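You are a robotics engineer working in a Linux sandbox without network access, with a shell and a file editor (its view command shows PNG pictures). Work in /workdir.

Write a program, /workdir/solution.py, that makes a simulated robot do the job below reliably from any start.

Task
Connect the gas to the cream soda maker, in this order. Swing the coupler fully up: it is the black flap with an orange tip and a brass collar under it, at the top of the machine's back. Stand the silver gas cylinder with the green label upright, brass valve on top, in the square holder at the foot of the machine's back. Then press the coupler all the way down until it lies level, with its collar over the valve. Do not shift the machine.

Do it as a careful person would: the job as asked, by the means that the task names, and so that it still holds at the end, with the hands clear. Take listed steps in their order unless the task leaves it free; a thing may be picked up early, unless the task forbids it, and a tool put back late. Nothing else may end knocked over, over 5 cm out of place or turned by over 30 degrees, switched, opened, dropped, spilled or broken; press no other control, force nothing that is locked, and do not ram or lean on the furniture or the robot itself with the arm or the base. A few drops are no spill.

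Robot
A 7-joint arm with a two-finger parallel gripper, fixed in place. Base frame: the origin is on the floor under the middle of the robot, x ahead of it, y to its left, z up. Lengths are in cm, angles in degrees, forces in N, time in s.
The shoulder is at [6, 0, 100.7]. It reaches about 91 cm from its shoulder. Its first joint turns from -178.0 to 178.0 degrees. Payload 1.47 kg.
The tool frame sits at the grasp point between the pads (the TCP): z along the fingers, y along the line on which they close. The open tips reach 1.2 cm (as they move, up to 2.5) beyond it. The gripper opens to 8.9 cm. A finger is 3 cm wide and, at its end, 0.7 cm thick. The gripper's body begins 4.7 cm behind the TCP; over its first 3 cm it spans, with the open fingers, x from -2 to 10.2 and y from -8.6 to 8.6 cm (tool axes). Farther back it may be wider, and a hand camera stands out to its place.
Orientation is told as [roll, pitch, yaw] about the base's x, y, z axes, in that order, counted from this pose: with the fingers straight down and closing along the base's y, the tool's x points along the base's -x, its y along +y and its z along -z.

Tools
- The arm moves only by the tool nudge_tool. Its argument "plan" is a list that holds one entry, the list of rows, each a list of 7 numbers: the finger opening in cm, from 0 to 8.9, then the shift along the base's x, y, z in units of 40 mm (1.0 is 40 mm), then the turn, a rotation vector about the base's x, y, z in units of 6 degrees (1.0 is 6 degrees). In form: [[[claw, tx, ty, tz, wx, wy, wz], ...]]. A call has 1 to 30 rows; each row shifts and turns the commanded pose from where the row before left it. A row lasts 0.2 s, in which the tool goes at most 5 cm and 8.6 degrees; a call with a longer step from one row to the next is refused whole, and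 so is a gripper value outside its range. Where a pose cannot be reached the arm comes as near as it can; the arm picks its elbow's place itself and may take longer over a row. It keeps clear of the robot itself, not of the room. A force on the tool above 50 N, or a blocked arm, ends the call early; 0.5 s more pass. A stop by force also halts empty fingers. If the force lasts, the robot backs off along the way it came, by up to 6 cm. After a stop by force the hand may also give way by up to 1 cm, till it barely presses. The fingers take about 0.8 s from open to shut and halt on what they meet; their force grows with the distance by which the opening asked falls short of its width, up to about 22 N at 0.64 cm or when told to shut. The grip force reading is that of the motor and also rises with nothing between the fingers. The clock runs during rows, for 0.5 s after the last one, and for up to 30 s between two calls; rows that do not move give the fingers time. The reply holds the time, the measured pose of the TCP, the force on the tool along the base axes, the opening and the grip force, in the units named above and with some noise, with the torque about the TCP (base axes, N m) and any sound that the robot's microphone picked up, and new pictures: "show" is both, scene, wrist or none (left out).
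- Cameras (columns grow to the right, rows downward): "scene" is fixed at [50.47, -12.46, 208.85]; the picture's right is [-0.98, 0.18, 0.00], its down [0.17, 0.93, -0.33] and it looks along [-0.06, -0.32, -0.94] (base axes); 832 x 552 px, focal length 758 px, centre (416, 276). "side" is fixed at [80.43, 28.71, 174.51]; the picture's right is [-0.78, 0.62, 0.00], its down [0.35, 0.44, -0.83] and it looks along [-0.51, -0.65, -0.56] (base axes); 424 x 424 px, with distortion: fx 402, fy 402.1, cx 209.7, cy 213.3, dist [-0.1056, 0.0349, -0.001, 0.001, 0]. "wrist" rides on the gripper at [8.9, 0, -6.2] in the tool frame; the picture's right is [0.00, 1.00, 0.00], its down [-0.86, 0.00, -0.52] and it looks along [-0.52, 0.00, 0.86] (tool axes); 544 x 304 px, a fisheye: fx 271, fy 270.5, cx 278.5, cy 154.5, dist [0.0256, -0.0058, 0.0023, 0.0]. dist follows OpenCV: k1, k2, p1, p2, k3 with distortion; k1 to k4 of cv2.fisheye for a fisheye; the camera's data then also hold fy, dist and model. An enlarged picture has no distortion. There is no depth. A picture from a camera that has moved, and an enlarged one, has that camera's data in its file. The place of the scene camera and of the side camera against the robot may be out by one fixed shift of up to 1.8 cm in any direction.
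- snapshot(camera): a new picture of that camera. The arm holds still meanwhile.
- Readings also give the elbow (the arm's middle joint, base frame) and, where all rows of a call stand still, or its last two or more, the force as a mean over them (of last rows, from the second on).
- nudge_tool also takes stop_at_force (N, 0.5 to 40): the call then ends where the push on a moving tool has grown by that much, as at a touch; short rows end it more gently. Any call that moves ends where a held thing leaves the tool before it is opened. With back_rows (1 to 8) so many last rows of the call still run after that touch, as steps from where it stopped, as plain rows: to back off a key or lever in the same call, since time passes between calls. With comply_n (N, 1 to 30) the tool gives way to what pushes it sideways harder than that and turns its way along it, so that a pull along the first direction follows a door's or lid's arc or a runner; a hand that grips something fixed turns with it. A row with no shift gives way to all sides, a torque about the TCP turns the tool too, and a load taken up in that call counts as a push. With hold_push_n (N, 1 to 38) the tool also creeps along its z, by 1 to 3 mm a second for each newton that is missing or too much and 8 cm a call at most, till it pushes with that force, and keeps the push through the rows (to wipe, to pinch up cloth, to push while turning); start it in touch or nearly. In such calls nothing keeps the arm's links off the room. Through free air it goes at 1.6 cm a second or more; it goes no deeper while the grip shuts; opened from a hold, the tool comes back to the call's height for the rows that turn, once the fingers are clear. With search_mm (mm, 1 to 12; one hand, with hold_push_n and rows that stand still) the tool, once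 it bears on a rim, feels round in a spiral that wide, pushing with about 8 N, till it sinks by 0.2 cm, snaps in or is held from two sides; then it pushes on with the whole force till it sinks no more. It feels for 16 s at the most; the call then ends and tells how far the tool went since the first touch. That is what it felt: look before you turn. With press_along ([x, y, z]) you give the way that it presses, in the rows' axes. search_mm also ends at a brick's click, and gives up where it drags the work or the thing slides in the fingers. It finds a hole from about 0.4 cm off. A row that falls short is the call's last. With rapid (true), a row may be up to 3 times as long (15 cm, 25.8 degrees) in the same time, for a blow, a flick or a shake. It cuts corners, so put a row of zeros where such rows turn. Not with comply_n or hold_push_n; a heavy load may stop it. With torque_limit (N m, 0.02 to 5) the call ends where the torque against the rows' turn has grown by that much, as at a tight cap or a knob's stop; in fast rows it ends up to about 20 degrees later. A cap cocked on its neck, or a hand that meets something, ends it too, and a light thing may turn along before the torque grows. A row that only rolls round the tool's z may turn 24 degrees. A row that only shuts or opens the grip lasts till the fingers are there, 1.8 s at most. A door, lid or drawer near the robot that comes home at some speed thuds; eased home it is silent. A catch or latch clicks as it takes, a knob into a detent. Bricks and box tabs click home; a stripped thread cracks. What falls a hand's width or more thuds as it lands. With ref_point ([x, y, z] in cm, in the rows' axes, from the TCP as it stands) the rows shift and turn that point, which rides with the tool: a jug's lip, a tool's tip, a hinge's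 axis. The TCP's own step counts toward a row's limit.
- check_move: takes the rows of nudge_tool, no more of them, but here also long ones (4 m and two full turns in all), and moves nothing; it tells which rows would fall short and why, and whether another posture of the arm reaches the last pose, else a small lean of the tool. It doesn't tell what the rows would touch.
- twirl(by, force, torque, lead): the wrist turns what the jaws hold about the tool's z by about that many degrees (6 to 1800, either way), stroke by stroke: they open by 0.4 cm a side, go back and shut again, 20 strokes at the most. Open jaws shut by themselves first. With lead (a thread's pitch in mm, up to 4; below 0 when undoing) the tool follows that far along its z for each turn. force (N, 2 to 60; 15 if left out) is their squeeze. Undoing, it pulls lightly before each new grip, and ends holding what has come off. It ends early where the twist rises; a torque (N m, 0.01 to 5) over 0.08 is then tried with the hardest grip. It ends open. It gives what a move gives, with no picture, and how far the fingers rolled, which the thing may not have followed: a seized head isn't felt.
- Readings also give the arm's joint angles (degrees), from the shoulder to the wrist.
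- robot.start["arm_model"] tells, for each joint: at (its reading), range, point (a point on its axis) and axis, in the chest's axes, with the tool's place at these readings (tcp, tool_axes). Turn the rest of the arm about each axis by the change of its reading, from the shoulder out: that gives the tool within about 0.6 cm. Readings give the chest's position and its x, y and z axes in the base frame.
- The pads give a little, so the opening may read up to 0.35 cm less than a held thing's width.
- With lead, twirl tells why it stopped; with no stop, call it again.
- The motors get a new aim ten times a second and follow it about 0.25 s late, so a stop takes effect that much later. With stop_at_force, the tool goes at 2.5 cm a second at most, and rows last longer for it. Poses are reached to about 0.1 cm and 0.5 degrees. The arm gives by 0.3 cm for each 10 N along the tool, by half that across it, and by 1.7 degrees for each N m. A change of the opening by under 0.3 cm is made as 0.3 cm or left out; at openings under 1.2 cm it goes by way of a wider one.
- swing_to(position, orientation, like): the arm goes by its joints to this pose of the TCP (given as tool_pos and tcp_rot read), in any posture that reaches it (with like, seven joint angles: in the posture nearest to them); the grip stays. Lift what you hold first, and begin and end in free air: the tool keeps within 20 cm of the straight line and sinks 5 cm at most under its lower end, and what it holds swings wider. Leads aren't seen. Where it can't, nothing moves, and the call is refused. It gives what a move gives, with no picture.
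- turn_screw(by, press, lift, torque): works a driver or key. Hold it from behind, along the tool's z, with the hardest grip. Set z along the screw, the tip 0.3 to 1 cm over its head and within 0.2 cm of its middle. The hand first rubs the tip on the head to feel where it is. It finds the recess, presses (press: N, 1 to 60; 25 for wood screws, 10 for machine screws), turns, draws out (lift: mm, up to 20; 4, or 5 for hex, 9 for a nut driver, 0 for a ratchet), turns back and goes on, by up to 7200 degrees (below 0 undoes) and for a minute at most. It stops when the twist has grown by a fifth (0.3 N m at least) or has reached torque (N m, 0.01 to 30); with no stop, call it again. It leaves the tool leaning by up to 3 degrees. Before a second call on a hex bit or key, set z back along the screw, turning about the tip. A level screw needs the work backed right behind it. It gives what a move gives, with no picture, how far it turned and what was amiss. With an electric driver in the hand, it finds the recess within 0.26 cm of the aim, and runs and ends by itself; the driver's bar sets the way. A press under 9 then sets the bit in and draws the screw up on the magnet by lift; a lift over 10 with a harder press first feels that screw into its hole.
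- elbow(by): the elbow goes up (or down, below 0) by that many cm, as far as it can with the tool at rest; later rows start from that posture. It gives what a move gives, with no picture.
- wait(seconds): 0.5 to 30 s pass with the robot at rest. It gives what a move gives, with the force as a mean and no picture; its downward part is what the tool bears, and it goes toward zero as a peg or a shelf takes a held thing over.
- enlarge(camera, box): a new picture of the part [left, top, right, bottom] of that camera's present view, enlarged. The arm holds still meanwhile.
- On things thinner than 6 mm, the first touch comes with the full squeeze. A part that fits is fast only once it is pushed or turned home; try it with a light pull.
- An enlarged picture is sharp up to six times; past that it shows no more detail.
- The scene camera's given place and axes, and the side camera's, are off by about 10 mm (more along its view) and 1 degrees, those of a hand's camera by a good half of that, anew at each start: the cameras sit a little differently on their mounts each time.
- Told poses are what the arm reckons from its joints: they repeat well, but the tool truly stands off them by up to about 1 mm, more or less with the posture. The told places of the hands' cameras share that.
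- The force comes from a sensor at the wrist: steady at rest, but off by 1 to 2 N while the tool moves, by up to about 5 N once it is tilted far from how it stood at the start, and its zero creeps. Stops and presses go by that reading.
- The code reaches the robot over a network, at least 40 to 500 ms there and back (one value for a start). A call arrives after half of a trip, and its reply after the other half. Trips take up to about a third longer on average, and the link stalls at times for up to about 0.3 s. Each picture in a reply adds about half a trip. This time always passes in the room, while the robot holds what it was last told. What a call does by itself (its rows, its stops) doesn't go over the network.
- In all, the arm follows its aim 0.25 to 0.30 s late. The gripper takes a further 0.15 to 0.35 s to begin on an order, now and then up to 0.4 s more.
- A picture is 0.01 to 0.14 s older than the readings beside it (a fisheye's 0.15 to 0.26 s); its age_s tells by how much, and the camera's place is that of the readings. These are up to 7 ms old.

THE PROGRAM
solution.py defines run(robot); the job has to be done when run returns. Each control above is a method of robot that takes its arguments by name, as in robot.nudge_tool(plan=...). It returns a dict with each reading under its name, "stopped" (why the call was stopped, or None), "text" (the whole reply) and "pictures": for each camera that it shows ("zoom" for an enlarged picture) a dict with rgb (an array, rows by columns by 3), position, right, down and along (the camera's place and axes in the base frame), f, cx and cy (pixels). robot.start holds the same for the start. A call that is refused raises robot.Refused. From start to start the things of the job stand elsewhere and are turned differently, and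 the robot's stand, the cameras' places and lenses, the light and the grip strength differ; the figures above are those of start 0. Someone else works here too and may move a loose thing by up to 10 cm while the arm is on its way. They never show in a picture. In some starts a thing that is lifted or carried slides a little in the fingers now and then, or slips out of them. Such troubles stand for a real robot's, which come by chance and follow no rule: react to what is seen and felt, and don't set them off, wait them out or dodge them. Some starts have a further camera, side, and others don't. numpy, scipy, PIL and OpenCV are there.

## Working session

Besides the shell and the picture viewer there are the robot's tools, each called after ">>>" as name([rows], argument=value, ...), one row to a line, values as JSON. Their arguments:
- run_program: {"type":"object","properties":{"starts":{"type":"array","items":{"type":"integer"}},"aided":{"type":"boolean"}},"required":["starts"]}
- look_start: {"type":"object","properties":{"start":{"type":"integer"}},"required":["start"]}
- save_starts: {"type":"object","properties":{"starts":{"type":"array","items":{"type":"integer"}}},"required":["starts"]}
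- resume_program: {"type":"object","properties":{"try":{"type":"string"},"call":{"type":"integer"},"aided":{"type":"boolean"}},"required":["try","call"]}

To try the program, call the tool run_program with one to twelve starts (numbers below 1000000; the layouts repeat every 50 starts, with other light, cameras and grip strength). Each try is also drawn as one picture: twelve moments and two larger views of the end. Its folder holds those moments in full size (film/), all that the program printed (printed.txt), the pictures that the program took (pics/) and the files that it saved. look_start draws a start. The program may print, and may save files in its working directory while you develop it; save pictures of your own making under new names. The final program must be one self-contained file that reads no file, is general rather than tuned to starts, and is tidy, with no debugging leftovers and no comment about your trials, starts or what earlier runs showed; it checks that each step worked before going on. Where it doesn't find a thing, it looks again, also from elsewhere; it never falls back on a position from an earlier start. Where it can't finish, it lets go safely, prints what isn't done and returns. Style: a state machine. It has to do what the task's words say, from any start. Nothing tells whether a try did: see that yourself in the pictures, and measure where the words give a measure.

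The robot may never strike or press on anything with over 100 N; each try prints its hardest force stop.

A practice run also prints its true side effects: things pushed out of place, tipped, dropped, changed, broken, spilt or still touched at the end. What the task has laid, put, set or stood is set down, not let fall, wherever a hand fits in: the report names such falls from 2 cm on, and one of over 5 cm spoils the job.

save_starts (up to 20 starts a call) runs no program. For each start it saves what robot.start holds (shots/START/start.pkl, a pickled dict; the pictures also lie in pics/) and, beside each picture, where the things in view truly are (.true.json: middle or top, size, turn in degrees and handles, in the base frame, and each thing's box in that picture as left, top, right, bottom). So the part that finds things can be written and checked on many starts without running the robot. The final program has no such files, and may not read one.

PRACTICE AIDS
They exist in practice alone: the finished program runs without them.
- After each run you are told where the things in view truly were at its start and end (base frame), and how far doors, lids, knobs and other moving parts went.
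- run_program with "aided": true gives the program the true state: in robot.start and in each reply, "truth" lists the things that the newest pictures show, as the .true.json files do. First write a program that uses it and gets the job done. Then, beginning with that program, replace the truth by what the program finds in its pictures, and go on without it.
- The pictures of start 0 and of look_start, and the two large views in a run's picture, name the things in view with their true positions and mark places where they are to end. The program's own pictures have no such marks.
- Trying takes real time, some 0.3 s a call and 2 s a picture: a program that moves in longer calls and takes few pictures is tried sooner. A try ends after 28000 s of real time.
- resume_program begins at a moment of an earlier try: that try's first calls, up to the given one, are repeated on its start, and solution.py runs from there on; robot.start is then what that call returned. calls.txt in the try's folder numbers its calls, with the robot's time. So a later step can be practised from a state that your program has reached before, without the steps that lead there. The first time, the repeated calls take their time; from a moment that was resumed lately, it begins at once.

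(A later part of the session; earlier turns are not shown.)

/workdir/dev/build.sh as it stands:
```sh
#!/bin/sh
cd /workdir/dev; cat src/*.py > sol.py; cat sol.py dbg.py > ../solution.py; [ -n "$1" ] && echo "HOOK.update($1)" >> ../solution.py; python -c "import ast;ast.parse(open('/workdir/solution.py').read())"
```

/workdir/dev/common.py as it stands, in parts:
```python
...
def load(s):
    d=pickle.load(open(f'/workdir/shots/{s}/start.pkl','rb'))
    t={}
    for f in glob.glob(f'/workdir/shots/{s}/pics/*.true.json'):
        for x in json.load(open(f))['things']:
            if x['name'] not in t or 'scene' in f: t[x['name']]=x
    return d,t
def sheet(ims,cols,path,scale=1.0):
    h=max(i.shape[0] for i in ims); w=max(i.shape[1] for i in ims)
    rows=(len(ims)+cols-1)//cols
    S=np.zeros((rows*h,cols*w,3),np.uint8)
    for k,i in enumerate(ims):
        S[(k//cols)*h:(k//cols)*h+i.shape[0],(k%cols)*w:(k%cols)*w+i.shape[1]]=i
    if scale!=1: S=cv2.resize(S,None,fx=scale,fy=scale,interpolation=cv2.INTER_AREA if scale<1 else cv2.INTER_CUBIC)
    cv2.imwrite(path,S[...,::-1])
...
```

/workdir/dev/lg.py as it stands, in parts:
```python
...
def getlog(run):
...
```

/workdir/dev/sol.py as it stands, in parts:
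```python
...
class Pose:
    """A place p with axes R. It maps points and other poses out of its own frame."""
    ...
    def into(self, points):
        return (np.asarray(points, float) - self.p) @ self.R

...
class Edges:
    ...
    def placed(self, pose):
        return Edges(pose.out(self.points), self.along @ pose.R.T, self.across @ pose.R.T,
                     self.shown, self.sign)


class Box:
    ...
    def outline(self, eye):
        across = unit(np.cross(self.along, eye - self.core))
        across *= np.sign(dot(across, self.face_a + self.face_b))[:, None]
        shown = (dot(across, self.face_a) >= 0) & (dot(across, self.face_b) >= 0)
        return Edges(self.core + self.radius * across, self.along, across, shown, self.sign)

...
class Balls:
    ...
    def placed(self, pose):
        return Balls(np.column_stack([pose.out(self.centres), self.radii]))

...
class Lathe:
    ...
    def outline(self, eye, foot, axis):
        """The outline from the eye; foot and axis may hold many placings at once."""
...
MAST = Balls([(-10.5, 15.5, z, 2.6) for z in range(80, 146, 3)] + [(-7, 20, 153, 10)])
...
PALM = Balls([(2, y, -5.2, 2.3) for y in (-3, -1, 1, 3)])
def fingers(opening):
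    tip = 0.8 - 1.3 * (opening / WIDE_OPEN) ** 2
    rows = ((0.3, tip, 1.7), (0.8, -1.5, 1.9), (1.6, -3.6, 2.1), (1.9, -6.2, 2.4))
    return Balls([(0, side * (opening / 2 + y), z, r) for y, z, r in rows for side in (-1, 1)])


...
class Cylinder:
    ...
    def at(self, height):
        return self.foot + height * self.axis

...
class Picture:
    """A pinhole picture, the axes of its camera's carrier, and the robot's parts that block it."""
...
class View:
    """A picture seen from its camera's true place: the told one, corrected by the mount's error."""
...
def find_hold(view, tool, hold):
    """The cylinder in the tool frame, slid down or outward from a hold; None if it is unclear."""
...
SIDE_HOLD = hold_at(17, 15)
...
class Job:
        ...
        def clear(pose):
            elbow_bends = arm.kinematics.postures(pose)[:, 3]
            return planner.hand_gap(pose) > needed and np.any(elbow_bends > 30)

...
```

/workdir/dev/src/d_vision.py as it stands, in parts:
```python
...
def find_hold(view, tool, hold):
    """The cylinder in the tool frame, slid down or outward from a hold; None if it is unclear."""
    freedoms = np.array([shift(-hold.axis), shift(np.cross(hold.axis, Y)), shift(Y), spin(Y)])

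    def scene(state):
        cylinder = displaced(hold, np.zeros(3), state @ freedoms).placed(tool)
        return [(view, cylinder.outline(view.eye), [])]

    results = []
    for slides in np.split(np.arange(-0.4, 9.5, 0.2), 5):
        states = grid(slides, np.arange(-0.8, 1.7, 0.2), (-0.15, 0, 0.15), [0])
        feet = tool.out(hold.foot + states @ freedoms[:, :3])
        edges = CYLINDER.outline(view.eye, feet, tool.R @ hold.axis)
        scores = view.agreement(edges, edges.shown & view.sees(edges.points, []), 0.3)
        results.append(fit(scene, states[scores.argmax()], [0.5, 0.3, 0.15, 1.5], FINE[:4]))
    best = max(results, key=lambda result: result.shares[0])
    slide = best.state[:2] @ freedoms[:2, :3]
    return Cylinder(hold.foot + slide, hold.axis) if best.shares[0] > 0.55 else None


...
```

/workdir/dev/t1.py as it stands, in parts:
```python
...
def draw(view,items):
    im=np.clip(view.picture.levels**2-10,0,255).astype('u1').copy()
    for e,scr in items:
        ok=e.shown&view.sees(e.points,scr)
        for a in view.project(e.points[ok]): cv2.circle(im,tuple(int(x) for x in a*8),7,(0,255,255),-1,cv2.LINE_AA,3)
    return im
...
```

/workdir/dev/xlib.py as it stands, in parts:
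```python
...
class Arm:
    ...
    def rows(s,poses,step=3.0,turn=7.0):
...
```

View /workdir/runs/025_start77/film.png

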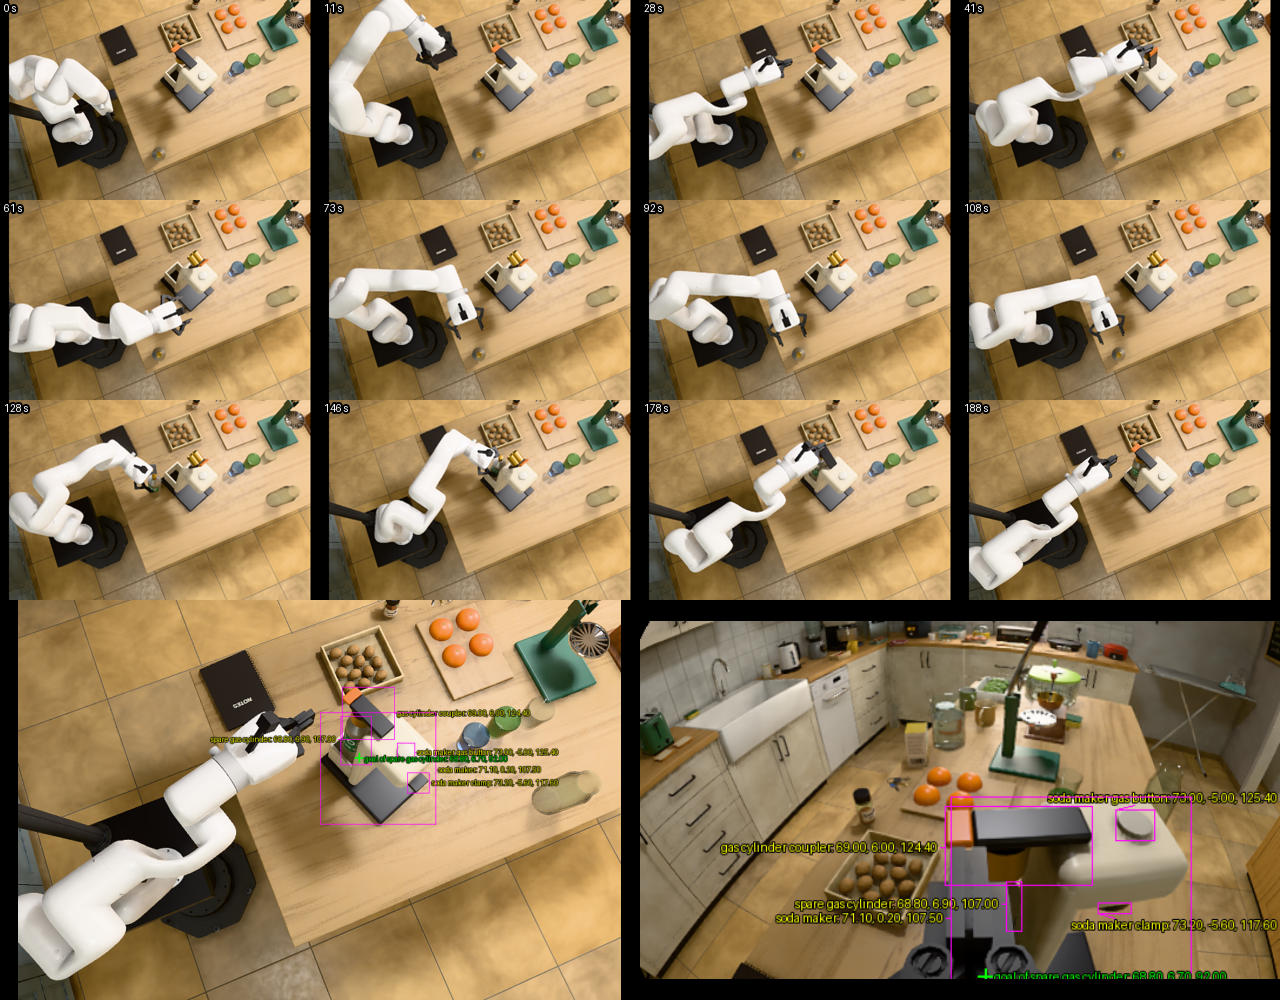

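```bash
cd /workdir/dev; grep -n -B4 -A3 -E 'gap (-|0\.)' ../runs/025_start52/full.txt | cut -c1-210; echo; grep -n -B1 -A5 'pic .* wrist' ../runs/025_start50/full.txt | grep -A5 -B1 find_hold | cut -c1-200 | head -30; grep calibrate ../runs/025_start78/full.txt; grep -B2 -A2 -E 'off-like (25|1[0-9])' ../runs/025_start78/full.txt | cut -c1-210; cat lg.py; python c1.py 025
```

```text
161-   #88 nudge t=135.1 [-1.88  0.87 43.29] [-14 -18 -21 113  63   6 -70] gap 10.1 F [ 0.   0.3 -0.4] T [-0.03 -0.05 -0.04] w 0.0 rows 30  
162-   #89 nudge t=137.4 [-1.89  3.12 39.82] [ -2 -20 -26 116  76  -2 -85] gap 10.6 F [-0.2  0.6  0.1] T [ 0.01  0.01 -0.06] w 0.0 rows 8  
163-   #90 nudge t=142.0 [-2.02  3.06 37.83] [  -1  -19  -29  112  113    0 -122] gap 11.1 F [0.1 0.1 0.7] T [-0.02 -0.02 -0.06] w 0.0 rows 23 stopped in row 19: the force on the tool changed by as much as was 
164-   #91 nudge t=143.4 [-1.78  3.18 39.77] [  1 -21 -29 117  73  -3 -83] gap 10.9 F [0.  0.5 0.2] T [ 0.01  0.04 -0.07] w 0.0 rows 3  
165:   #92 nudge t=146.3 [-13.67   3.81  44.5 ] [-34 -40  -6 131  51  13 -56] gap -1.6 F [ 0.4  0.3 -0.2] T [-0.01 -0.01 -0.07] w 0.0 rows 10  
166-   -> State.ASSESS machine [ 49.7  -40.37  90.1  -25.09 109.36] cyl (array([ 49.7 , -40.43,  92.1 ]), array([ 0.03, -0.06,  2.  ]), array([0., 0., 1.])) cpu 0.6
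167-== assess
168-   #93 pic 34 scene true cyl [ 0.01 -0.03 16.9 ] tilt 0 in hand [-25.44   3.11  17.52]

103:   #61 pic 22 wrist true cyl [-14.53   1.27  18.42] tilt 0 in hand [-1.96  0.01  0.83]
104-      fit find_hold [ 0.01  1.39  0.29 -0.56] shares [0.54]
105-      fit find_hold [ 2.57  1.54  0.18 -0.97] shares [0.45]
106-      fit find_hold [ 4.68  0.97 -0.17 -0.15] shares [0.29]
107-      fit find_hold [ 5.91  1.35  0.12 -0.24] shares [0.3]
108-      fit find_hold [9.15 0.13 0.   0.08] shares [0.28]
109-   #62 pic 23 scene true cyl [-14.53   1.27  18.42] tilt 0 in hand [-1.96  0.01  0.83]
110:   #63 pic 24 wrist true cyl [-14.53   1.27  18.42] tilt 0 in hand [-1.96  0.01  0.83]
111-   #64 pic 25 side true cyl [-14.53   1.27  18.42] tilt 0 in hand [-1.96  0.01  0.83]
112-      fit track_body [ 60.47 -36.82 -24.7 ] shares [0.87 0.   0.86]
113-   #65 swing t=89.5 [-14.66   1.59  32.04] [  84   30 -111  112  -50   60   92] gap 11.2 F [ -1.   -1.3 -13.1] T [-0.26  0.02  0.1 ] w 5.96 off-like 1   
--
116:   #66 pic 26 wrist true cyl [-14.53   1.27  30.02] tilt 0 in hand [-1.86 -0.03  0.85]
117-      fit find_hold [-0.11  1.73  0.19 -0.79] shares [0.43]
118-      fit find_hold [ 2.81  1.67  0.12 -0.61] shares [0.33]
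119-      fit find_hold [ 4.48  1.59  0.05 -0.5 ] shares [0.27]
120-      fit find_hold [ 5.81  1.55  0.12 -0.16] shares [0.18]
121-      fit find_hold [9.43 0.42 0.07 0.9 ] shares [0.22]
--
126-   #69 nudge t=103.0 [-0.17  0.42 19.03] [ 34  46 -71  92 -38  51  97] gap 8.4 F [ -0.3  -2.  -10. ] T [-0.36 -0.05  0.07] w 5.96 rows 30 stopped in row 28: the force on the tool changed by as muc
127:   #70 pic 27 wrist true cyl [-0.12  0.08 16.92] tilt 0 in hand [-1.95  0.05  0.87]
128-      fit find_hold [-0.18  1.68  0.2  -1.06] shares [0.47]
129-      fit find_hold [ 2.46  1.64  0.12 -0.79] shares [0.3]
130-      fit find_hold [ 3.66  1.62  0.14 -0.66] shares [0.34]
131-      fit find_hold [ 5.73  1.47  0.12 -0.03] shares [0.21]
132-      fit find_hold [ 9.47  0.67 -0.02  0.49] shares [0.15]
--
137-   #73 pic 28 scene true cyl [-0.12  0.08 16.92] tilt 0 in hand [-11.6    0.05  10.5 ]
138:   #74 pic 29 wrist true cyl [-0.12  0.08 16.92] tilt 0 in hand [-11.6    0.05  10.5 ]
139-   #75 pic 30 side true cyl [-0.12  0.08 16.92] tilt 0 in hand [-11.6    0.05  10.5 ]
      fit Eyes.calibrate [ 46.05 -50.8   90.21 -24.56  -3.17   1.26   1.27   0.25  -0.5    0.74   0.54   0.26   0.27  -0.03   0.69  -0.2    0.36   0.62   0.11   0.53   0.42  -0.09   0.21] shares [0.89 0.84 0.81 0.46 0.9  0.88 0.93 0.82]
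== lift_coupler
   #25 nudge t=26.4 [-14.33  -0.23  34.  ] [ -1 -40 -54 124  53  27 -89] gap 8.8 F [ 0.4 -0.1  0. ] T [0.01 0.02 0.  ] w 0.0 rows 1  
   #26 swing t=28.1 [-13.51   1.52  34.16] [-11 -33 -48 124  66  33 -95] gap 7.1 F [ 0.2  0.2 -0.1] T [ 0.   -0.01 -0.04] w 0.0 off-like 11 [ -1. -40. -52. 125.  55.  26. -89.]  
   #27 pic 12 scene true cyl [ -4.07 -29.46  14.79] tilt 0 in hand [-18.54  32.07   7.18]
   #28 pic 13 wrist true cyl [ -4.07 -29.46  14.79] tilt 0 in hand [-18.54  32.07   7.18]
--
== press_coupler
   #77 nudge t=118.8 [-2.17  6.88 30.71] [  47   41 -102  108  -31   34   78] gap 9.8 F [ 0.5 -0.2 -0.1] T [ 0.    0.04 -0.09] w 0.0 rows 1  
   #78 swing t=120.8 [-9.14  5.38 33.73] [ 49  25 -90 102 -63  71  91] gap 11.3 F [ 0.1 -0.1 -0.1] T [ 0.    0.02 -0.03] w 0.0 off-like 25 [  46.   48. -102.  105.  -39.   54.   79.]  
   #79 swing t=122.2 [-5.19 17.1  33.41] [ 53  12 -71  99 -71  84  90] gap 12.0 F [ 0.4  0.4 -0.3] T [-0.07  0.03 -0.05] w 0.0 off-like 2   
   #80 swing t=123.5 [-6.4  28.14 38.01] [ 58  -1 -55  96 -78  95  90] gap 12.4 F [ 0.5 -0.4 -0.2] T [-0.01  0.03 -0.07] w 0.0 off-like 1   
from common import *
from sol import *
from t1 import draw
np.set_printoptions(precision=2,suppress=True,linewidth=200)
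def getlog(run):
    L=pickle.load(open(f'/workdir/runs/{run}/log.pkl','rb')); K=Kinematics(L['start'])
    for x in L['pics']:
        x['data']['rgb']=cv2.imdecode(x['data']['rgb'],1); pose=x['pose']=Pose(x['p'],x['R'])
        bl=fingers(x['opening']).placed(pose)+MAST
        if x['camera']!='wrist':
            bl=bl+HAND.placed(pose)+Balls(np.insert(link_centres(K.forward(x['joints'][None])[2])[0],3,LINK_RADIUS,1))
        else: bl=bl+PALM.placed(pose)
        x['pic']=Picture(x['camera'],x['data'],pose.R if x['camera']=='wrist' else np.eye(3),bl)
    return L['pics']
025_start50 [ 0.07 -0.02  0.08  0.33] 0.82 | [ 0.1  -0.04  0.05  0.31] 0.86
025_start52 [-0.1   0.03  0.1  -0.09] 0.76 | [-0.12  0.04  0.12 -0.11] 0.76
025_start54 [ 0.04 -0.13 -0.08  0.04] 0.80 | [ 0.04 -0.13 -0.08  0.04] 0.80
025_start55 [-0.    0.05 -0.09  0.1 ] 0.86 | [ 0.    0.06 -0.1   0.09] 0.86
025_start57 [ 0.07 -0.07 -0.07  0.16] 0.82 | [ 0.1  -0.08 -0.09  0.14] 0.81
025_start58 [-0.34 -0.09  0.23  0.1 ] 0.81 | [-0.36 -0.1   0.25  0.11] 0.80
025_start76 [0.07 0.11 0.07 0.09] 0.79 | [0.07 0.11 0.07 0.1 ] 0.77
025_start77 [ 0.11 -0.02 -0.12  0.06] 0.86 | [ 0.11 -0.02 -0.12  0.08] 0.87
025_start78 [-0.25  0.2   0.21  0.44] 0.46 | [-0.26  0.2   0.21  0.44] 0.45
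025_start79 [-0.08 -0.09 -0.05 -0.11] 0.79 | [-0.07 -0.09 -0.05 -0.1 ] 0.73
```

```bash
cd /workdir/dev; cat t1.py | head -30; cat s1.py s2.py; cat common.py
```

```text
from common import load,mframe,sheet,os
from sol import *
import time,sys
np.set_printoptions(precision=2,suppress=True,linewidth=160)
def draw(view,items):
    im=np.clip(view.picture.levels**2-10,0,255).astype('u1').copy()
    for e,scr in items:
        ok=e.shown&view.sees(e.points,scr)
        for a in view.project(e.points[ok]): cv2.circle(im,tuple(int(x) for x in a*8),7,(0,255,255),-1,cv2.LINE_AA,3)
    return im
if __name__=='__main__':
  ims=[]
  for s in sorted(int(x) for x in os.listdir('../shots')):
    d,t=load(s); o,M,yaw=mframe(t); t0=time.time()
    v=View(Picture('scene',d['pictures']['scene'],np.eye(3),np.zeros((0,4))),np.zeros(6))
    m0=spot_machine(v); t1=time.time()
    def scene(x):
        m=Machine([*x[:4],-3]); vv=View(v.picture,np.r_[0,0,0,x[4:]]); return [(vv,m.outline(vv.eye),[m])]
    f=fit(scene,[*m0.state[:4],0,0,0],[3,3,1.5,8,1,1,1],(1.5,1.2,1,.8,.6,.4,.3,.3)); m=Machine([*f.state[:4],-3]); t2=time.time()
    v=View(v.picture,np.r_[0,0,0,f.state[4:]])
    cs=spot_cylinder([v],m,False); t3=time.time(); c=np.array(t['spare gas cylinder']['centre'])
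    print(s,m0.state[:4]-[*o,yaw],f.state[:4]-[*o,yaw],f.shares,[(x.foot-c)[:2] for x in cs],'%.1f %.1f %.1f'%(t1-t0,t2-t1,t3-t2),flush=True)
    if s in(0,1,5,27): ims.append(draw(v,[(m.outline(v.eye),[m]),(cs[0].outline(v.eye),[m])]))
  sheet(ims,2,'a.png')
import glob,sys,pickle
from lg import *
import sol
from sol import *
np.set_printoptions(precision=2,suppress=True,linewidth=200)
items=[]
for d in sorted(glob.glob('/workdir/runs/01[78]*')+glob.glob('/workdir/runs/02[1-9]*')):
    try: L=pickle.load(open(d+'/log.pkl','rb'))
    except OSError: continue
    seen=set()
    for i,x in enumerate(L['pics']):
        c=[t for t in x['truth'] or [] if t['name']=='spare gas cylinder']
        if x['camera']=='wrist' and x['state'] in('carry','cross_rim','set_in','recover') and x['opening']<6.3 and c:
            key=tuple(np.round(x['p']))
            if key in seen: continue
            seen.add(key)
            items.append((d.split('/')[-1],i,x,c[0]))
pickle.dump(items,open('slide_items.pkl','wb')); print(len(items)); print(items[0][3])
import pickle,sys,time
from lg import *
import sol
items=pickle.load(open('slide_items.pkl','rb'))+[]
_f=sol.fit; last=[]
def f(*a,**k): r=_f(*a,**k); last.append(r); return r
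sol.fit=f; err=[]
for name,i,x,c in items:
    x['data']['rgb']=cv2.imdecode(x['data']['rgb'],1); pose=Pose(x['p'],x['R'])
    v=View(Picture('wrist',x['data'],pose.R,(fingers(x['opening'])+PALM).placed(pose)+MAST),x['mounts']['wrist'])
    ctr=pose.into(c['centre']); true=np.array([-(ctr-SIDE_HOLD.at(15))@SIDE_HOLD.axis,(ctr-SIDE_HOLD.at(15))@np.cross(SIDE_HOLD.axis,Y)])
    if true[0]>14: continue
    last.clear(); r=measure_slide(v,pose,SIDE_HOLD)
    sh=sorted([(round(float(a.shares[0]),2),*np.round(a.state[:2],1).tolist()) for a in last])[::-1]
    if r is None or (abs(r-true)>(0.6,.35)).any() or sh[0][0]<.6 or any(sh[0][0]-a<.07 and abs(b-r[0])>1 for a,b,_ in sh): print(name,i,'true',true,sh[:3])
    else: err.append(r-true)
print(len(err),np.mean(err,0),np.std(err,0))
import pickle, json, numpy as np, cv2, glob, os
def load(s):
    d=pickle.load(open(f'/workdir/shots/{s}/start.pkl','rb'))
    t={}
    for f in glob.glob(f'/workdir/shots/{s}/pics/*.true.json'):
        for x in json.load(open(f))['things']:
            if x['name'] not in t or 'scene' in f: t[x['name']]=x
    return d,t
def sheet(ims,cols,path,scale=1.0):
    h=max(i.shape[0] for i in ims); w=max(i.shape[1] for i in ims)
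    rows=(len(ims)+cols-1)//cols
    S=np.zeros((rows*h,cols*w,3),np.uint8)
    for k,i in enumerate(ims):
        S[(k//cols)*h:(k//cols)*h+i.shape[0],(k%cols)*w:(k%cols)*w+i.shape[1]]=i
    if scale!=1: S=cv2.resize(S,None,fx=scale,fy=scale,interpolation=cv2.INTER_AREA if scale<1 else cv2.INTER_CUBIC)
    cv2.imwrite(path,S[...,::-1])
def mframe(t):
    c=t['gas cylinder coupler']
    a=np.array(c['axis'][:2]); yaw=round(np.degrees(np.arctan2(a[1],a[0]))/5)*5
    if 'gas cylinder bay' in t: yaw=t['gas cylinder bay']['yaw']
    y=np.radians(yaw); R=np.array([[np.cos(y),-np.sin(y),0],[np.sin(y),np.cos(y),0],[0,0,1]])
    if 'gas cylinder bay' in t: o=np.array(t['gas cylinder bay']['top'])
    else: o=np.array(c['pivot'])+R@[0,6.42,0]
    o[2]=90
    return o,R,yaw
```

```bash
cd /workdir/dev; cat > s3.py <<'EOF'
from lg import *
import sys
ims=[]
for run,ks in (('025_start50',(22,26,27)),('025_start54',(22,)),):
    P=getlog(run)
    for k in ks:
        x=P[k]
        if x['camera']!='wrist': continue
        v=View(x['pic'],x['mounts']['wrist']); print(x['mounts']['wrist'], x['state'])
        c=SIDE_HOLD.placed(x['pose'])
        ims.append(draw(v,[(c.outline(v.eye),[])]))
        ims.append(draw(v,[]))
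sheet(ims,2,'a.png',0.75)
EOF
python s3.py
```

```text
[-0.64 -0.17  1.49 -0.23 -0.24  0.23] carry
[-0.64 -0.17  1.49 -0.23 -0.24  0.23] cross_rim
[-0.64 -0.17  1.49 -0.23 -0.24  0.23] set_in
[-0.19 -0.11  0.8  -0.19 -0.31 -0.45] carry
```

View /workdir/dev/a.png

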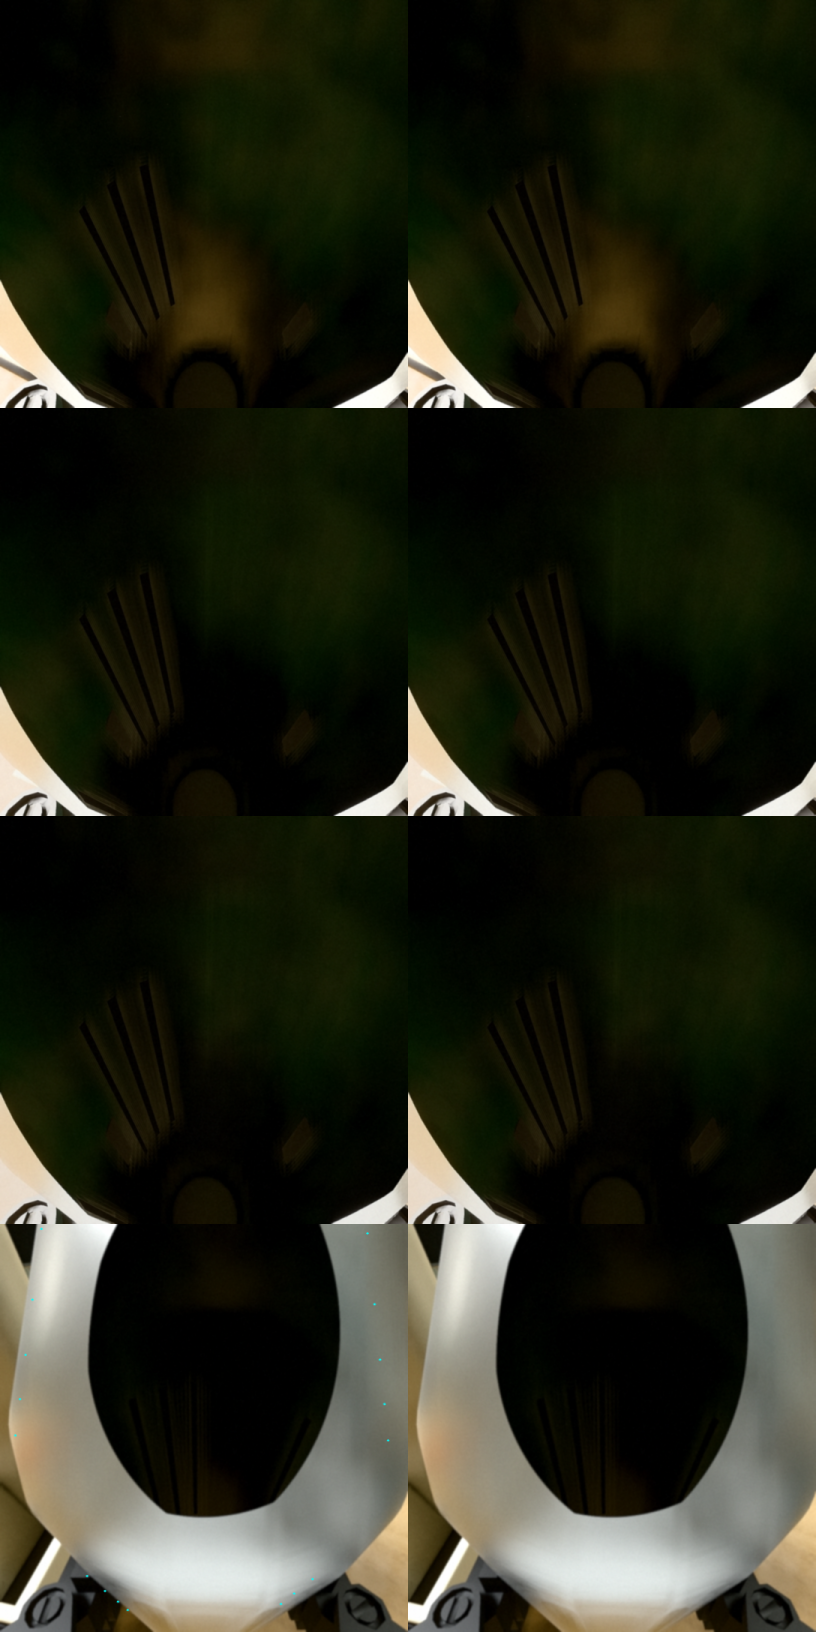

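```bash
cd /workdir/dev; python s1.py | head -1; cat > s2.py <<'EOF'
import pickle,sys,time
from lg import *
import sol
items=pickle.load(open('slide_items.pkl','rb'))+[]
_f=sol.fit; last=[]
def f(*a,**k): r=_f(*a,**k); last.append(r); return r
sol.fit=f; rows=[]
for name,i,x,c in items:
    x['data']['rgb']=cv2.imdecode(x['data']['rgb'],1); pose=Pose(x['p'],x['R'])
    v=View(Picture('wrist',x['data'],pose.R,(fingers(x['opening'])+PALM).placed(pose)+MAST),x['mounts']['wrist'])
    ctr=pose.into(c['centre']); true=np.array([-(ctr-SIDE_HOLD.at(15))@SIDE_HOLD.axis,(ctr-SIDE_HOLD.at(15))@np.cross(SIDE_HOLD.axis,Y)])
    if true[0]>14: continue
    last.clear(); r=find_hold(v,pose,SIDE_HOLD)
    sh=sorted([(round(float(a.shares[0]),2),*np.round(a.state[:2],1).tolist()) for a in last])[::-1]
    bad=(abs(np.array(sh[0][1:])-true)>(0.6,.35)).any()
    if bad or true[0]>.8 or abs(true[1])>.5: print('BAD ' if bad else '    ',name,i,'true',true,'mount',x['mounts']['wrist'][:3],sh[:3],flush=True)
    else: rows.append(sh[0][0])
print(len(rows),np.percentile(rows,[0,5,10,25,50]))
EOF
OMP_NUM_THREADS=1 timeout 550 python s2.py
```

```text
155
     017_start1 26 true [0.99 0.04] mount [ 0.85  0.58 -0.54] [(0.74, 0.6, -0.1), (0.71, 0.6, -0.2), (0.13, 9.1, -0.6)]
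     017_start1 27 true [7.11 0.57] mount [ 0.85  0.58 -0.54] [(0.76, 6.8, 0.8), (0.69, 7.0, 1.0), (0.54, 5.0, -0.7)]
     018_start20 23 true [ 3.76 -0.2 ] mount [-0.46  0.1   0.36] [(0.76, 3.8, 0.1), (0.7, 3.6, -0.4), (0.46, 0.0, 0.1)]
     018_start20 25 true [ 3.69 -0.09] mount [-0.46  0.1   0.36] [(0.8, 3.6, -0.2), (0.69, 3.7, 0.2), (0.27, 1.0, 1.4)]
BAD  018_start20 26 true [ 3.77 -0.16] mount [-0.46  0.1   0.36] [(0.82, 3.8, 0.2), (0.73, 3.7, -0.2), (0.37, 5.1, 1.4)]
     018_start7 23 true [ 2.38 -0.24] mount [0.1  0.35 0.43] [(0.82, 2.4, 0.1), (0.77, 2.4, -0.1), (0.33, 0.5, -0.1)]
     018_start7 25 true [ 2.47 -0.18] mount [0.1  0.35 0.43] [(0.74, 2.4, -0.2), (0.72, 2.4, 0.1), (0.45, 1.6, -0.1)]
     018_start7 26 true [ 3.05 -0.36] mount [0.1  0.35 0.43] [(0.73, 3.0, -0.1), (0.7, 3.0, 0.1), (0.23, -0.0, -0.1)]
     022_start14 22 true [ 3.66 -0.14] mount [ 0.23 -0.3   0.35] [(0.79, 3.7, 0.0), (0.7, 3.7, -0.2), (0.56, 0.7, -0.0)]
BAD  022_start21 23 true [12.75  0.33] mount [-0.58  0.3   0.49] [(0.5, 0.6, 1.5), (0.43, 3.6, 1.8), (0.37, 7.4, -0.8)]
BAD  022_start21 24 true [12.65  0.72] mount [-0.58  0.3   0.49] [(0.41, 1.5, 1.8), (0.37, 9.3, -0.9), (0.33, 4.0, 0.9)]
     022_start22 26 true [2.98 0.09] mount [ 0.6   0.02 -1.27] [(0.88, 2.9, 0.1), (0.5, -0.0, 0.1), (0.33, 3.3, 0.5)]
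     022_start24 22 true [3.37 0.19] mount [-0.07 -0.19  0.33] [(0.82, 3.1, 0.2), (0.79, 3.0, 0.1), (0.2, 6.0, 1.6)]
     022_start24 34 true [7.87 0.27] mount [-0.07 -0.19  0.33] [(0.73, 7.5, 0.3), (0.68, 7.5, 0.3), (0.4, -0.6, 1.8)]
     022_start24 41 true [2.19 0.21] mount [-0.07 -0.19  0.33] [(0.74, 1.8, 0.1), (0.74, 1.8, 0.1), (0.31, 3.3, 0.3)]
BAD  023_start65 25 true [-0.1  -0.22] mount [-0.26 -0.22  0.85] [(0.38, 1.2, 0.0), (0.21, 7.3, 0.9), (0.2, 1.5, 0.0)]
     023_start67 22 true [3.85 0.04] mount [-0.41  0.11  0.13] [(0.77, 3.6, -0.1), (0.75, 3.7, 0.1), (0.45, 0.9, 0.2)]
     023_start68 23 true [ 3.05 -0.18] mount [ 1.13  0.02 -0.66] [(0.79, 2.6, -0.2), (0.42, -0.1, -0.0), (0.38, 3.4, 0.3)]
     023_start68 25 true [ 3.  -0.2] mount [ 1.13  0.02 -0.66] [(0.69, 2.6, -0.3), (0.53, -0.1, -0.1), (0.36, 3.3, 0.3)]
     023_start68 26 true [ 3.01 -0.09] mount [ 1.13  0.02 -0.66] [(0.81, 2.8, -0.1), (0.36, 3.3, 0.3), (0.35, -0.0, 0.2)]
     024_start1 23 true [ 2.75 -0.25] mount [ 0.46  0.48 -0.26] [(0.76, 2.8, -0.1), (0.61, 3.1, 0.1), (0.48, -0.1, 0.1)]
     024_start1 25 true [ 2.74 -0.08] mount [ 0.46  0.48 -0.26] [(0.69, 2.8, 0.1), (0.69, 2.7, 0.1), (0.42, 2.3, 0.0)]
     024_start1 26 true [ 2.75 -0.16] mount [ 0.46  0.48 -0.26] [(0.67, 2.8, 0.0), (0.51, 3.1, 0.2), (0.48, -0.1, 0.1)]
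     024_start13 23 true [3.71 1.33] mount [-0.48 -0.5   0.05] [(0.79, 3.5, 1.2), (0.78, 3.5, 1.4), (0.65, -0.1, 1.3)]
     024_start13 25 true [3.68 1.43] mount [-0.48 -0.5   0.05] [(0.78, 3.5, 1.3), (0.68, 3.5, 1.2), (0.45, 1.0, 1.4)]
     024_start13 26 true [3.72 1.4 ] mount [-0.48 -0.5   0.05] [(0.76, 3.5, 1.3), (0.76, 3.5, 1.2), (0.56, 1.0, 1.4)]
     024_start13 27 true [3.74 1.36] mount [-0.48 -0.5   0.05] [(0.85, 3.6, 1.4), (0.85, 3.5, 1.3), (0.56, 1.1, 1.4)]
     024_start13 28 true [3.72 1.35] mount [-0.48 -0.5   0.05] [(0.82, 3.5, 1.3), (0.82, 3.5, 1.3), (0.41, -0.5, 1.5)]
BAD  024_start19 23 true [ 0.05 -0.26] mount [-0.36 -0.18  0.3 ] [(0.75, 0.0, 0.1), (0.08, 3.0, 0.6), (0.03, 3.6, 0.6)]
     024_start3 23 true [3.14 0.2 ] mount [ 0.15 -0.1  -0.77] [(0.69, 2.9, 0.2), (0.66, 2.8, 0.1), (0.36, 0.4, 0.2)]
     024_start3 25 true [3.05 0.16] mount [ 0.15 -0.1  -0.77] [(0.69, 2.8, 0.1), (0.68, 2.8, 0.1), (0.42, 0.5, 0.2)]
     024_start3 26 true [3.16 0.16] mount [ 0.15 -0.1  -0.77] [(0.77, 2.9, 0.1), (0.77, 2.9, 0.1), (0.36, 0.3, 0.2)]
     024_start6 22 true [3.4  0.03] mount [-0.19 -0.72 -0.21] [(0.67, 3.4, 0.1), (0.67, 3.4, 0.1), (0.26, 0.8, 0.5)]
     024_start6 39 true [ 2.21 -0.18] mount [-0.19 -0.72 -0.21] [(0.73, 2.2, 0.1), (0.67, 2.2, -0.0), (0.5, -0.1, -0.5)]
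     024_start6 41 true [ 2.19 -0.18] mount [-0.19 -0.72 -0.21] [(0.67, 2.2, 0.0), (0.5, 1.2, -0.0), (0.47, 2.7, 0.2)]
     024_start6 42 true [ 2.34 -0.11] mount [-0.19 -0.72 -0.21] [(0.76, 2.2, -0.0), (0.33, 3.4, 0.1), (0.26, 0.8, 0.2)]
BAD  025_start50 22 true [ 0.11 -0.11] mount [-0.64 -0.17  1.49] [(0.54, 0.0, 1.4), (0.45, 2.6, 1.5), (0.3, 5.9, 1.4)]
BAD  025_start50 26 true [ 0.02 -0.06] mount [-0.64 -0.17  1.49] [(0.43, -0.1, 1.7), (0.33, 2.8, 1.7), (0.27, 4.5, 1.6)]
BAD  025_start50 27 true [ 0.11 -0.07] mount [-0.64 -0.17  1.49] [(0.47, -0.2, 1.7), (0.34, 3.7, 1.6), (0.3, 2.5, 1.6)]
BAD  025_start58 22 true [ 0.25 -0.04] mount [ 0.12 -0.22 -0.4 ] [(0.73, -0.2, -0.4), (0.14, 3.4, 0.3), (0.1, 8.5, -0.7)]
     025_start77 22 true [ 3.38 -0.32] mount [-0.14 -0.16  0.17] [(0.8, 3.4, -0.1), (0.75, 3.4, -0.0), (0.56, -0.4, 0.0)]
114 [0.6  0.66 0.67 0.73 0.78]
```

```bash
cd /workdir/dev; sed -i 's/if best.shares\[0\] > 0.55 else None/if best.shares[0] > 0.62 else None/' src/d_vision.py; for d in ../shots/*; do echo -n "$(basename $d):$(ls $d/pics | grep -c 'side.png') "; done; echo; for d in ../runs/02[3-5]*; do echo -n "$(basename $d):$(grep -c 'pic .* side' $d/full.txt) "; done; sh build.sh "no_side=True, aim_off=1.2"
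```

```text
0:1 1:1 10:1 100:1 101:1 102:1 103:1 104:1 105:1 106:1 107:1 108:1 109:1 11:1 12:1 13:1 14:1 15:1 16:1 17:1 18:1 19:1 2:1 20:1 21:1 22:1 23:1 24:1 25:1 26:1 27:1 28:1 29:1 3:1 4:1 5:1 50:1 51:1 52:1 53:1 54:1 55:1 56:1 57:1 58:1 59:1 6:1 60:1 61:1 62:1 63:1 64:1 65:1 66:1 67:1 68:1 69:1 7:1 70:1 71:1 72:1 73:1 74:1 75:1 76:1 77:1 78:1 79:1 8:1 9:1 
023_start59:11 023_start60:9 023_start61:9 023_start62:9 023_start64:9 023_start65:11 023_start67:10 023_start68:9 023_start71:9 023_start72:9 023_start73:9 023_start75:9 024_start1:9 024_start13:17 024_start19:9 024_start20:9 024_start21:9 024_start3:9 024_start59:9 024_start6:11 025_start50:9 025_start52:9 025_start54:9 025_start55:9 025_start57:9 025_start58:9 025_start76:9 025_start77:10 025_start78:9 025_start79:9 
```

>>> run_program(starts=[100,102,104,108,109,112], aided=true)

```text
start 100: the program ran to its end; ended at 457 s after 246 calls; force stops 0; side effects: none; picture: runs/026_start100/film.png
truly, at the start (base frame, cm): gas cylinder coupler middle [60.1, -37.5, 124.2], turned to -3.0 degrees (shut -3.0, open 110.0); spare gas cylinder middle [42.1, -58.7, 105.0], turned 133.0 degrees; gas cylinder bay top [60.4, -36.8, 92.0], turned -25.0 degrees
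truly, at the end (base frame, cm): gas cylinder coupler middle [57.4, -43.4, 131.5], turned to 110.0 degrees (shut -3.0, open 110.0); spare gas cylinder middle [47.6, -30.2, 105.0], turned 164.0 degrees; gas cylinder bay top [60.4, -36.8, 92.0], turned -25.0 degrees; soda maker middle [57.5, -43.1, 107.5], turned -25.0 degrees; soda maker clamp middle [55.0, -48.7, 117.6], slid to 0.09 (shut 0.0, open 3.8); soda maker gas button middle [55.2, -48.1, 125.4], slid to -0.0 (shut 0.0, open 0.4); notebook middle [67.2, 1.4, 90.6], turned 139.0 degrees; walnut middle [80.0, -28.4, 92.1], turned -21.0 degrees; walnut middle [83.4, -24.7, 92.1], turned 74.0 degrees; walnut middle [82.8, -32.0, 92.1], turned -89.0 degrees
truly, parts that move: gas cylinder coupler turns from -3 (shut) to 110 (open) degrees: -3 at the start, -3 to 110 on the way, 110 at the end; soda maker gas button slides from 0 (shut) to 4 (open) mm: -0 at the start, -0 to -0 on the way, -0 at the end; soda maker clamp slides from 0 (shut) to 38 (open) mm: 0.2 at the start, 0.2 to 0.9 on the way, 0.9 at the end; baking chest top drawer slides from 0 (shut) to 406 (open) mm: 0 at the start, 0 to 0 on the way, 0 at the end
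Setback in CROSS_RIM: the cylinder has slid out of its place in the fingers
Setback in CARRY: a swing ended early (the held thing left the tool; the commanded pose is now the measured one)
Setback in SET_IN: the cylinder has slid out of its place in the fingers
Setback in REGRIP: the cylinder did not come up with the hand
Setback in SET_IN: the cylinder has slid out of its place in the fingers
Not done: standing the cylinder in the holder; pressing the coupler home.
locate survey assess lift_coupler assess pick_up carry cross_rim recover assess stand_up assess pick_up carry recover assess pick_up carry cross_rim set_in set_in recover assess regrip recover assess regrip set_in recover assess pick_up carry cross_rim set_in set_in set_in set_in set_in finish

start 102: the program ran to its end; ended at 166 s after 89 calls; force stops 0; side effects: none; picture: runs/026_start102/film.png
truly, at the start (base frame, cm): gas cylinder coupler middle [49.5, -41.1, 124.2], turned to -3.0 degrees (shut -3.0, open 110.0); spare gas cylinder middle [21.4, -53.9, 105.0], turned -171.0 degrees; gas cylinder bay top [49.8, -40.4, 92.0], turned -25.0 degrees; notebook middle [56.6, -2.1, 90.6], turned 139.0 degrees
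truly, at the end (base frame, cm): gas cylinder coupler middle [49.5, -41.0, 124.4], turned to -0.6 degrees (shut -3.0, open 110.0); spare gas cylinder middle [50.5, -40.1, 107.0], turned -168.0 degrees; soda maker gas button middle [44.6, -51.6, 125.4], slid to -0.0 (shut 0.0, open 0.4); soda maker clamp middle [44.3, -52.2, 117.6], slid to 0.05 (shut 0.0, open 3.8); soda maker middle [46.9, -46.6, 107.5], turned -25.0 degrees
truly, parts that move: gas cylinder coupler turns from -3 (shut) to 110 (open) degrees: -3 at the start, -3 to 110 on the way, -0.6 at the end; soda maker gas button slides from 0 (shut) to 4 (open) mm: -0 at the start, -0 to -0 on the way, -0 at the end; soda maker clamp slides from 0 (shut) to 38 (open) mm: 0.2 at the start, 0.2 to 0.5 on the way, 0.5 at the end
Done: the gas is connected; the machine is 0.0 cm from where it was.
locate survey assess lift_coupler assess pick_up carry cross_rim set_in assess press_coupler assess finish

start 104: the program ran to its end; ended at 449 s after 254 calls; force stops 0; side effects: none; picture: runs/026_start104/film.png
truly, at the start (base frame, cm): gas cylinder coupler middle [44.6, 45.9, 124.2], turned to -3.0 degrees (shut -3.0, open 110.0); spare gas cylinder middle [40.3, 15.6, 105.0], turned 37.0 degrees; gas cylinder bay top [43.9, 46.3, 92.0], turned 65.0 degrees; soda maker gas button middle [55.2, 41.0, 125.4], slid to -0.0 (shut 0.0, open 0.4); soda maker clamp middle [55.8, 40.7, 117.7], slid to 0.02 (shut 0.0, open 3.8); soda maker middle [50.2, 43.3, 107.5], turned 65.0 degrees
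truly, at the end (base frame, cm): gas cylinder coupler middle [50.7, 43.6, 131.5], turned to 110.0 degrees (shut -3.0, open 110.0); spare gas cylinder middle [36.2, 34.3, 105.0], turned -122.0 degrees; gas cylinder bay top [44.2, 46.8, 92.0], turned 64.0 degrees; soda maker middle [50.4, 43.7, 107.5], turned 64.0 degrees; soda maker gas button middle [55.3, 41.2, 125.4], slid to -0.0 (shut 0.0, open 0.4); soda maker clamp middle [55.9, 40.9, 117.6], slid to 0.08 (shut 0.0, open 3.8); notebook middle [5.7, 53.0, 90.6], turned -131.0 degrees; walnut middle [35.4, 65.8, 92.1], turned 69.0 degrees; walnut middle [31.8, 69.3, 92.1], turned 164.0 degrees; walnut middle [39.1, 68.7, 92.1], turned 1.0 degrees
truly, parts that move: gas cylinder coupler turns from -3 (shut) to 110 (open) degrees: -3 at the start, -3 to 110 on the way, 110 at the end; soda maker gas button slides from 0 (shut) to 4 (open) mm: -0 at the start, -0 to -0 on the way, -0 at the end; soda maker clamp slides from 0 (shut) to 38 (open) mm: 0.2 at the start, 0.2 to 0.8 on the way, 0.8 at the end; baking chest top drawer slides from 0 (shut) to 406 (open) mm: 0 at the start, 0 to 0 on the way, 0 at the end
Setback in CARRY: a swing ended early (the held thing left the tool; the commanded pose is now the measured one)
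Setback in PICK_UP: the place is out of the arm's reach
Setback in CROSS_RIM: the cylinder has slid out of its place in the fingers
Setback in CROSS_RIM: the cylinder does not pass over the holder's rim
Not done: standing the cylinder in the holder; pressing the coupler home.
locate survey assess lift_coupler assess look_around assess pick_up carry recover assess pick_up recover assess stand_up assess pick_up carry cross_rim recover assess pick_up carry cross_rim recover assess pick_up carry cross_rim set_in set_in set_in set_in set_in set_in set_in set_in finish

start 108: the program ran to its end; ended at 530 s after 307 calls; force stops 0; side effects: none; picture: runs/026_start108/film.png
truly, at the start (base frame, cm): gas cylinder coupler middle [64.0, -9.1, 124.2], turned to -3.0 degrees (shut -3.0, open 110.0); spare gas cylinder middle [43.6, -32.5, 105.0], turned -140.0 degrees; gas cylinder bay top [63.8, -8.3, 92.0], turned 20.0 degrees; notebook middle [41.5, 23.5, 90.6], turned -176.0 degrees; soda maker middle [66.1, -14.8, 107.5], turned 20.0 degrees; soda maker gas button middle [68.0, -20.0, 125.4], slid to -0.0 (shut 0.0, open 0.4)
truly, at the end (base frame, cm): gas cylinder coupler middle [63.8, -8.9, 125.5], turned to 9.8 degrees (shut -3.0, open 110.0); spare gas cylinder middle [63.0, -9.0, 107.0], turned -125.0 degrees; soda maker gas button middle [67.9, -20.0, 125.4], slid to -0.0 (shut 0.0, open 0.4); soda maker clamp middle [68.2, -20.7, 117.5], slid to 0.15 (shut 0.0, open 3.8); soda maker middle [66.0, -14.9, 107.5], turned 20.0 degrees
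truly, parts that move: gas cylinder coupler turns from -3 (shut) to 110 (open) degrees: -3 at the start, -3 to 110 on the way, 9.8 at the end; soda maker gas button slides from 0 (shut) to 4 (open) mm: -0 at the start, -0 to -0 on the way, -0 at the end; soda maker clamp slides from 0 (shut) to 38 (open) mm: 0.2 at the start, 0.2 to 1.5 on the way, 1.5 at the end
Setback in CROSS_RIM: the cylinder has slid out of its place in the fingers
Setback in PICK_UP: the cylinder did not come up with the hand
Setback in REGRIP: the cylinder did not come up with the hand
Not done: pressing the coupler home.
locate survey assess lift_coupler assess pick_up carry cross_rim recover assess pick_up recover assess pick_up carry cross_rim set_in assess regrip recover assess regrip set_in assess press_coupler assess press_coupler assess lift_coupler assess regrip set_in assess press_coupler assess press_coupler assess lift_coupler assess regrip set_in assess press_coupler assess finish

start 109: the program ran to its end; ended at 162 s after 112 calls; force stops 0; side effects: none; picture: runs/026_start109/film.png
truly, at the start (base frame, cm): gas cylinder coupler middle [53.0, -44.6, 124.2], turned to -3.0 degrees (shut -3.0, open 110.0); spare gas cylinder middle [19.7, -60.8, 105.0], turned 139.0 degrees; gas cylinder bay top [53.3, -43.9, 92.0], turned -25.0 degrees; notebook middle [60.1, -5.7, 90.6], turned 139.0 degrees
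truly, at the end (base frame, cm): gas cylinder coupler middle [50.2, -50.4, 131.5], turned to 110.0 degrees (shut -3.0, open 110.0); spare gas cylinder middle [40.7, -36.6, 105.0], turned 166.0 degrees; gas cylinder bay top [53.3, -43.9, 92.0], turned -25.0 degrees; soda maker middle [50.4, -50.2, 107.5], turned -25.0 degrees; soda maker clamp middle [47.8, -55.8, 117.6], slid to 0.06 (shut 0.0, open 3.8); soda maker gas button middle [48.1, -55.1, 125.4], slid to -0.0 (shut 0.0, open 0.4); notebook middle [60.1, -5.7, 90.6], turned 139.0 degrees; walnut middle [72.9, -35.4, 92.1], turned -21.0 degrees; walnut middle [76.3, -31.8, 92.1], turned 74.0 degrees; walnut middle [75.8, -39.1, 92.1], turned -89.0 degrees
truly, parts that move: gas cylinder coupler turns from -3 (shut) to 110 (open) degrees: -3 at the start, -3 to 110 on the way, 110 at the end; soda maker gas button slides from 0 (shut) to 4 (open) mm: -0 at the start, -0 to -0 on the way, -0 at the end; soda maker clamp slides from 0 (shut) to 38 (open) mm: 0.2 at the start, 0.2 to 0.6 on the way, 0.6 at the end; baking chest top drawer slides from 0 (shut) to 406 (open) mm: 0 at the start, 0 to 0 on the way, 0 at the end
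Not done: standing the cylinder in the holder; pressing the coupler home.
locate survey assess lift_coupler assess pick_up carry cross_rim set_in set_in set_in set_in set_in set_in set_in set_in finish

start 112: the program ran to its end; ended at 440 s after 258 calls; force stops 0; side effects: none; picture: runs/026_start112/film.png
truly, at the start (base frame, cm): gas cylinder coupler middle [69.0, -4.1, 124.2], turned to -3.0 degrees (shut -3.0, open 110.0); spare gas cylinder middle [52.7, -39.5, 105.0], turned -115.0 degrees; gas cylinder bay top [68.8, -3.3, 92.0], turned 20.0 degrees; soda maker gas button middle [73.0, -15.0, 125.4], slid to -0.0 (shut 0.0, open 0.4); soda maker middle [71.1, -9.8, 107.5], turned 20.0 degrees; soda maker clamp middle [73.2, -15.6, 117.7], slid to 0.02 (shut 0.0, open 3.8)
truly, at the end (base frame, cm): gas cylinder coupler middle [68.8, -3.9, 125.5], turned to 9.4 degrees (shut -3.0, open 110.0); spare gas cylinder middle [68.0, -3.9, 107.0], turned -113.0 degrees; soda maker gas button middle [72.9, -15.0, 125.4], slid to -0.0 (shut 0.0, open 0.4); soda maker clamp middle [73.2, -15.7, 117.5], slid to 0.15 (shut 0.0, open 3.8); soda maker middle [71.0, -9.9, 107.5], turned 20.0 degrees
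truly, parts that move: gas cylinder coupler turns from -3 (shut) to 110 (open) degrees: -3 at the start, -3 to 110 on the way, 9.4 at the end; soda maker gas button slides from 0 (shut) to 4 (open) mm: -0 at the start, -0 to -0 on the way, -0 at the end; soda maker clamp slides from 0 (shut) to 38 (open) mm: 0.2 at the start, 0.2 to 1.5 on the way, 1.5 at the end
Not done: pressing the coupler home.
locate survey assess lift_coupler assess pick_up carry cross_rim set_in assess regrip set_in assess regrip set_in assess press_coupler assess press_coupler assess lift_coupler assess regrip set_in assess press_coupler assess press_coupler assess lift_coupler assess regrip set_in assess press_coupler assess finish
```

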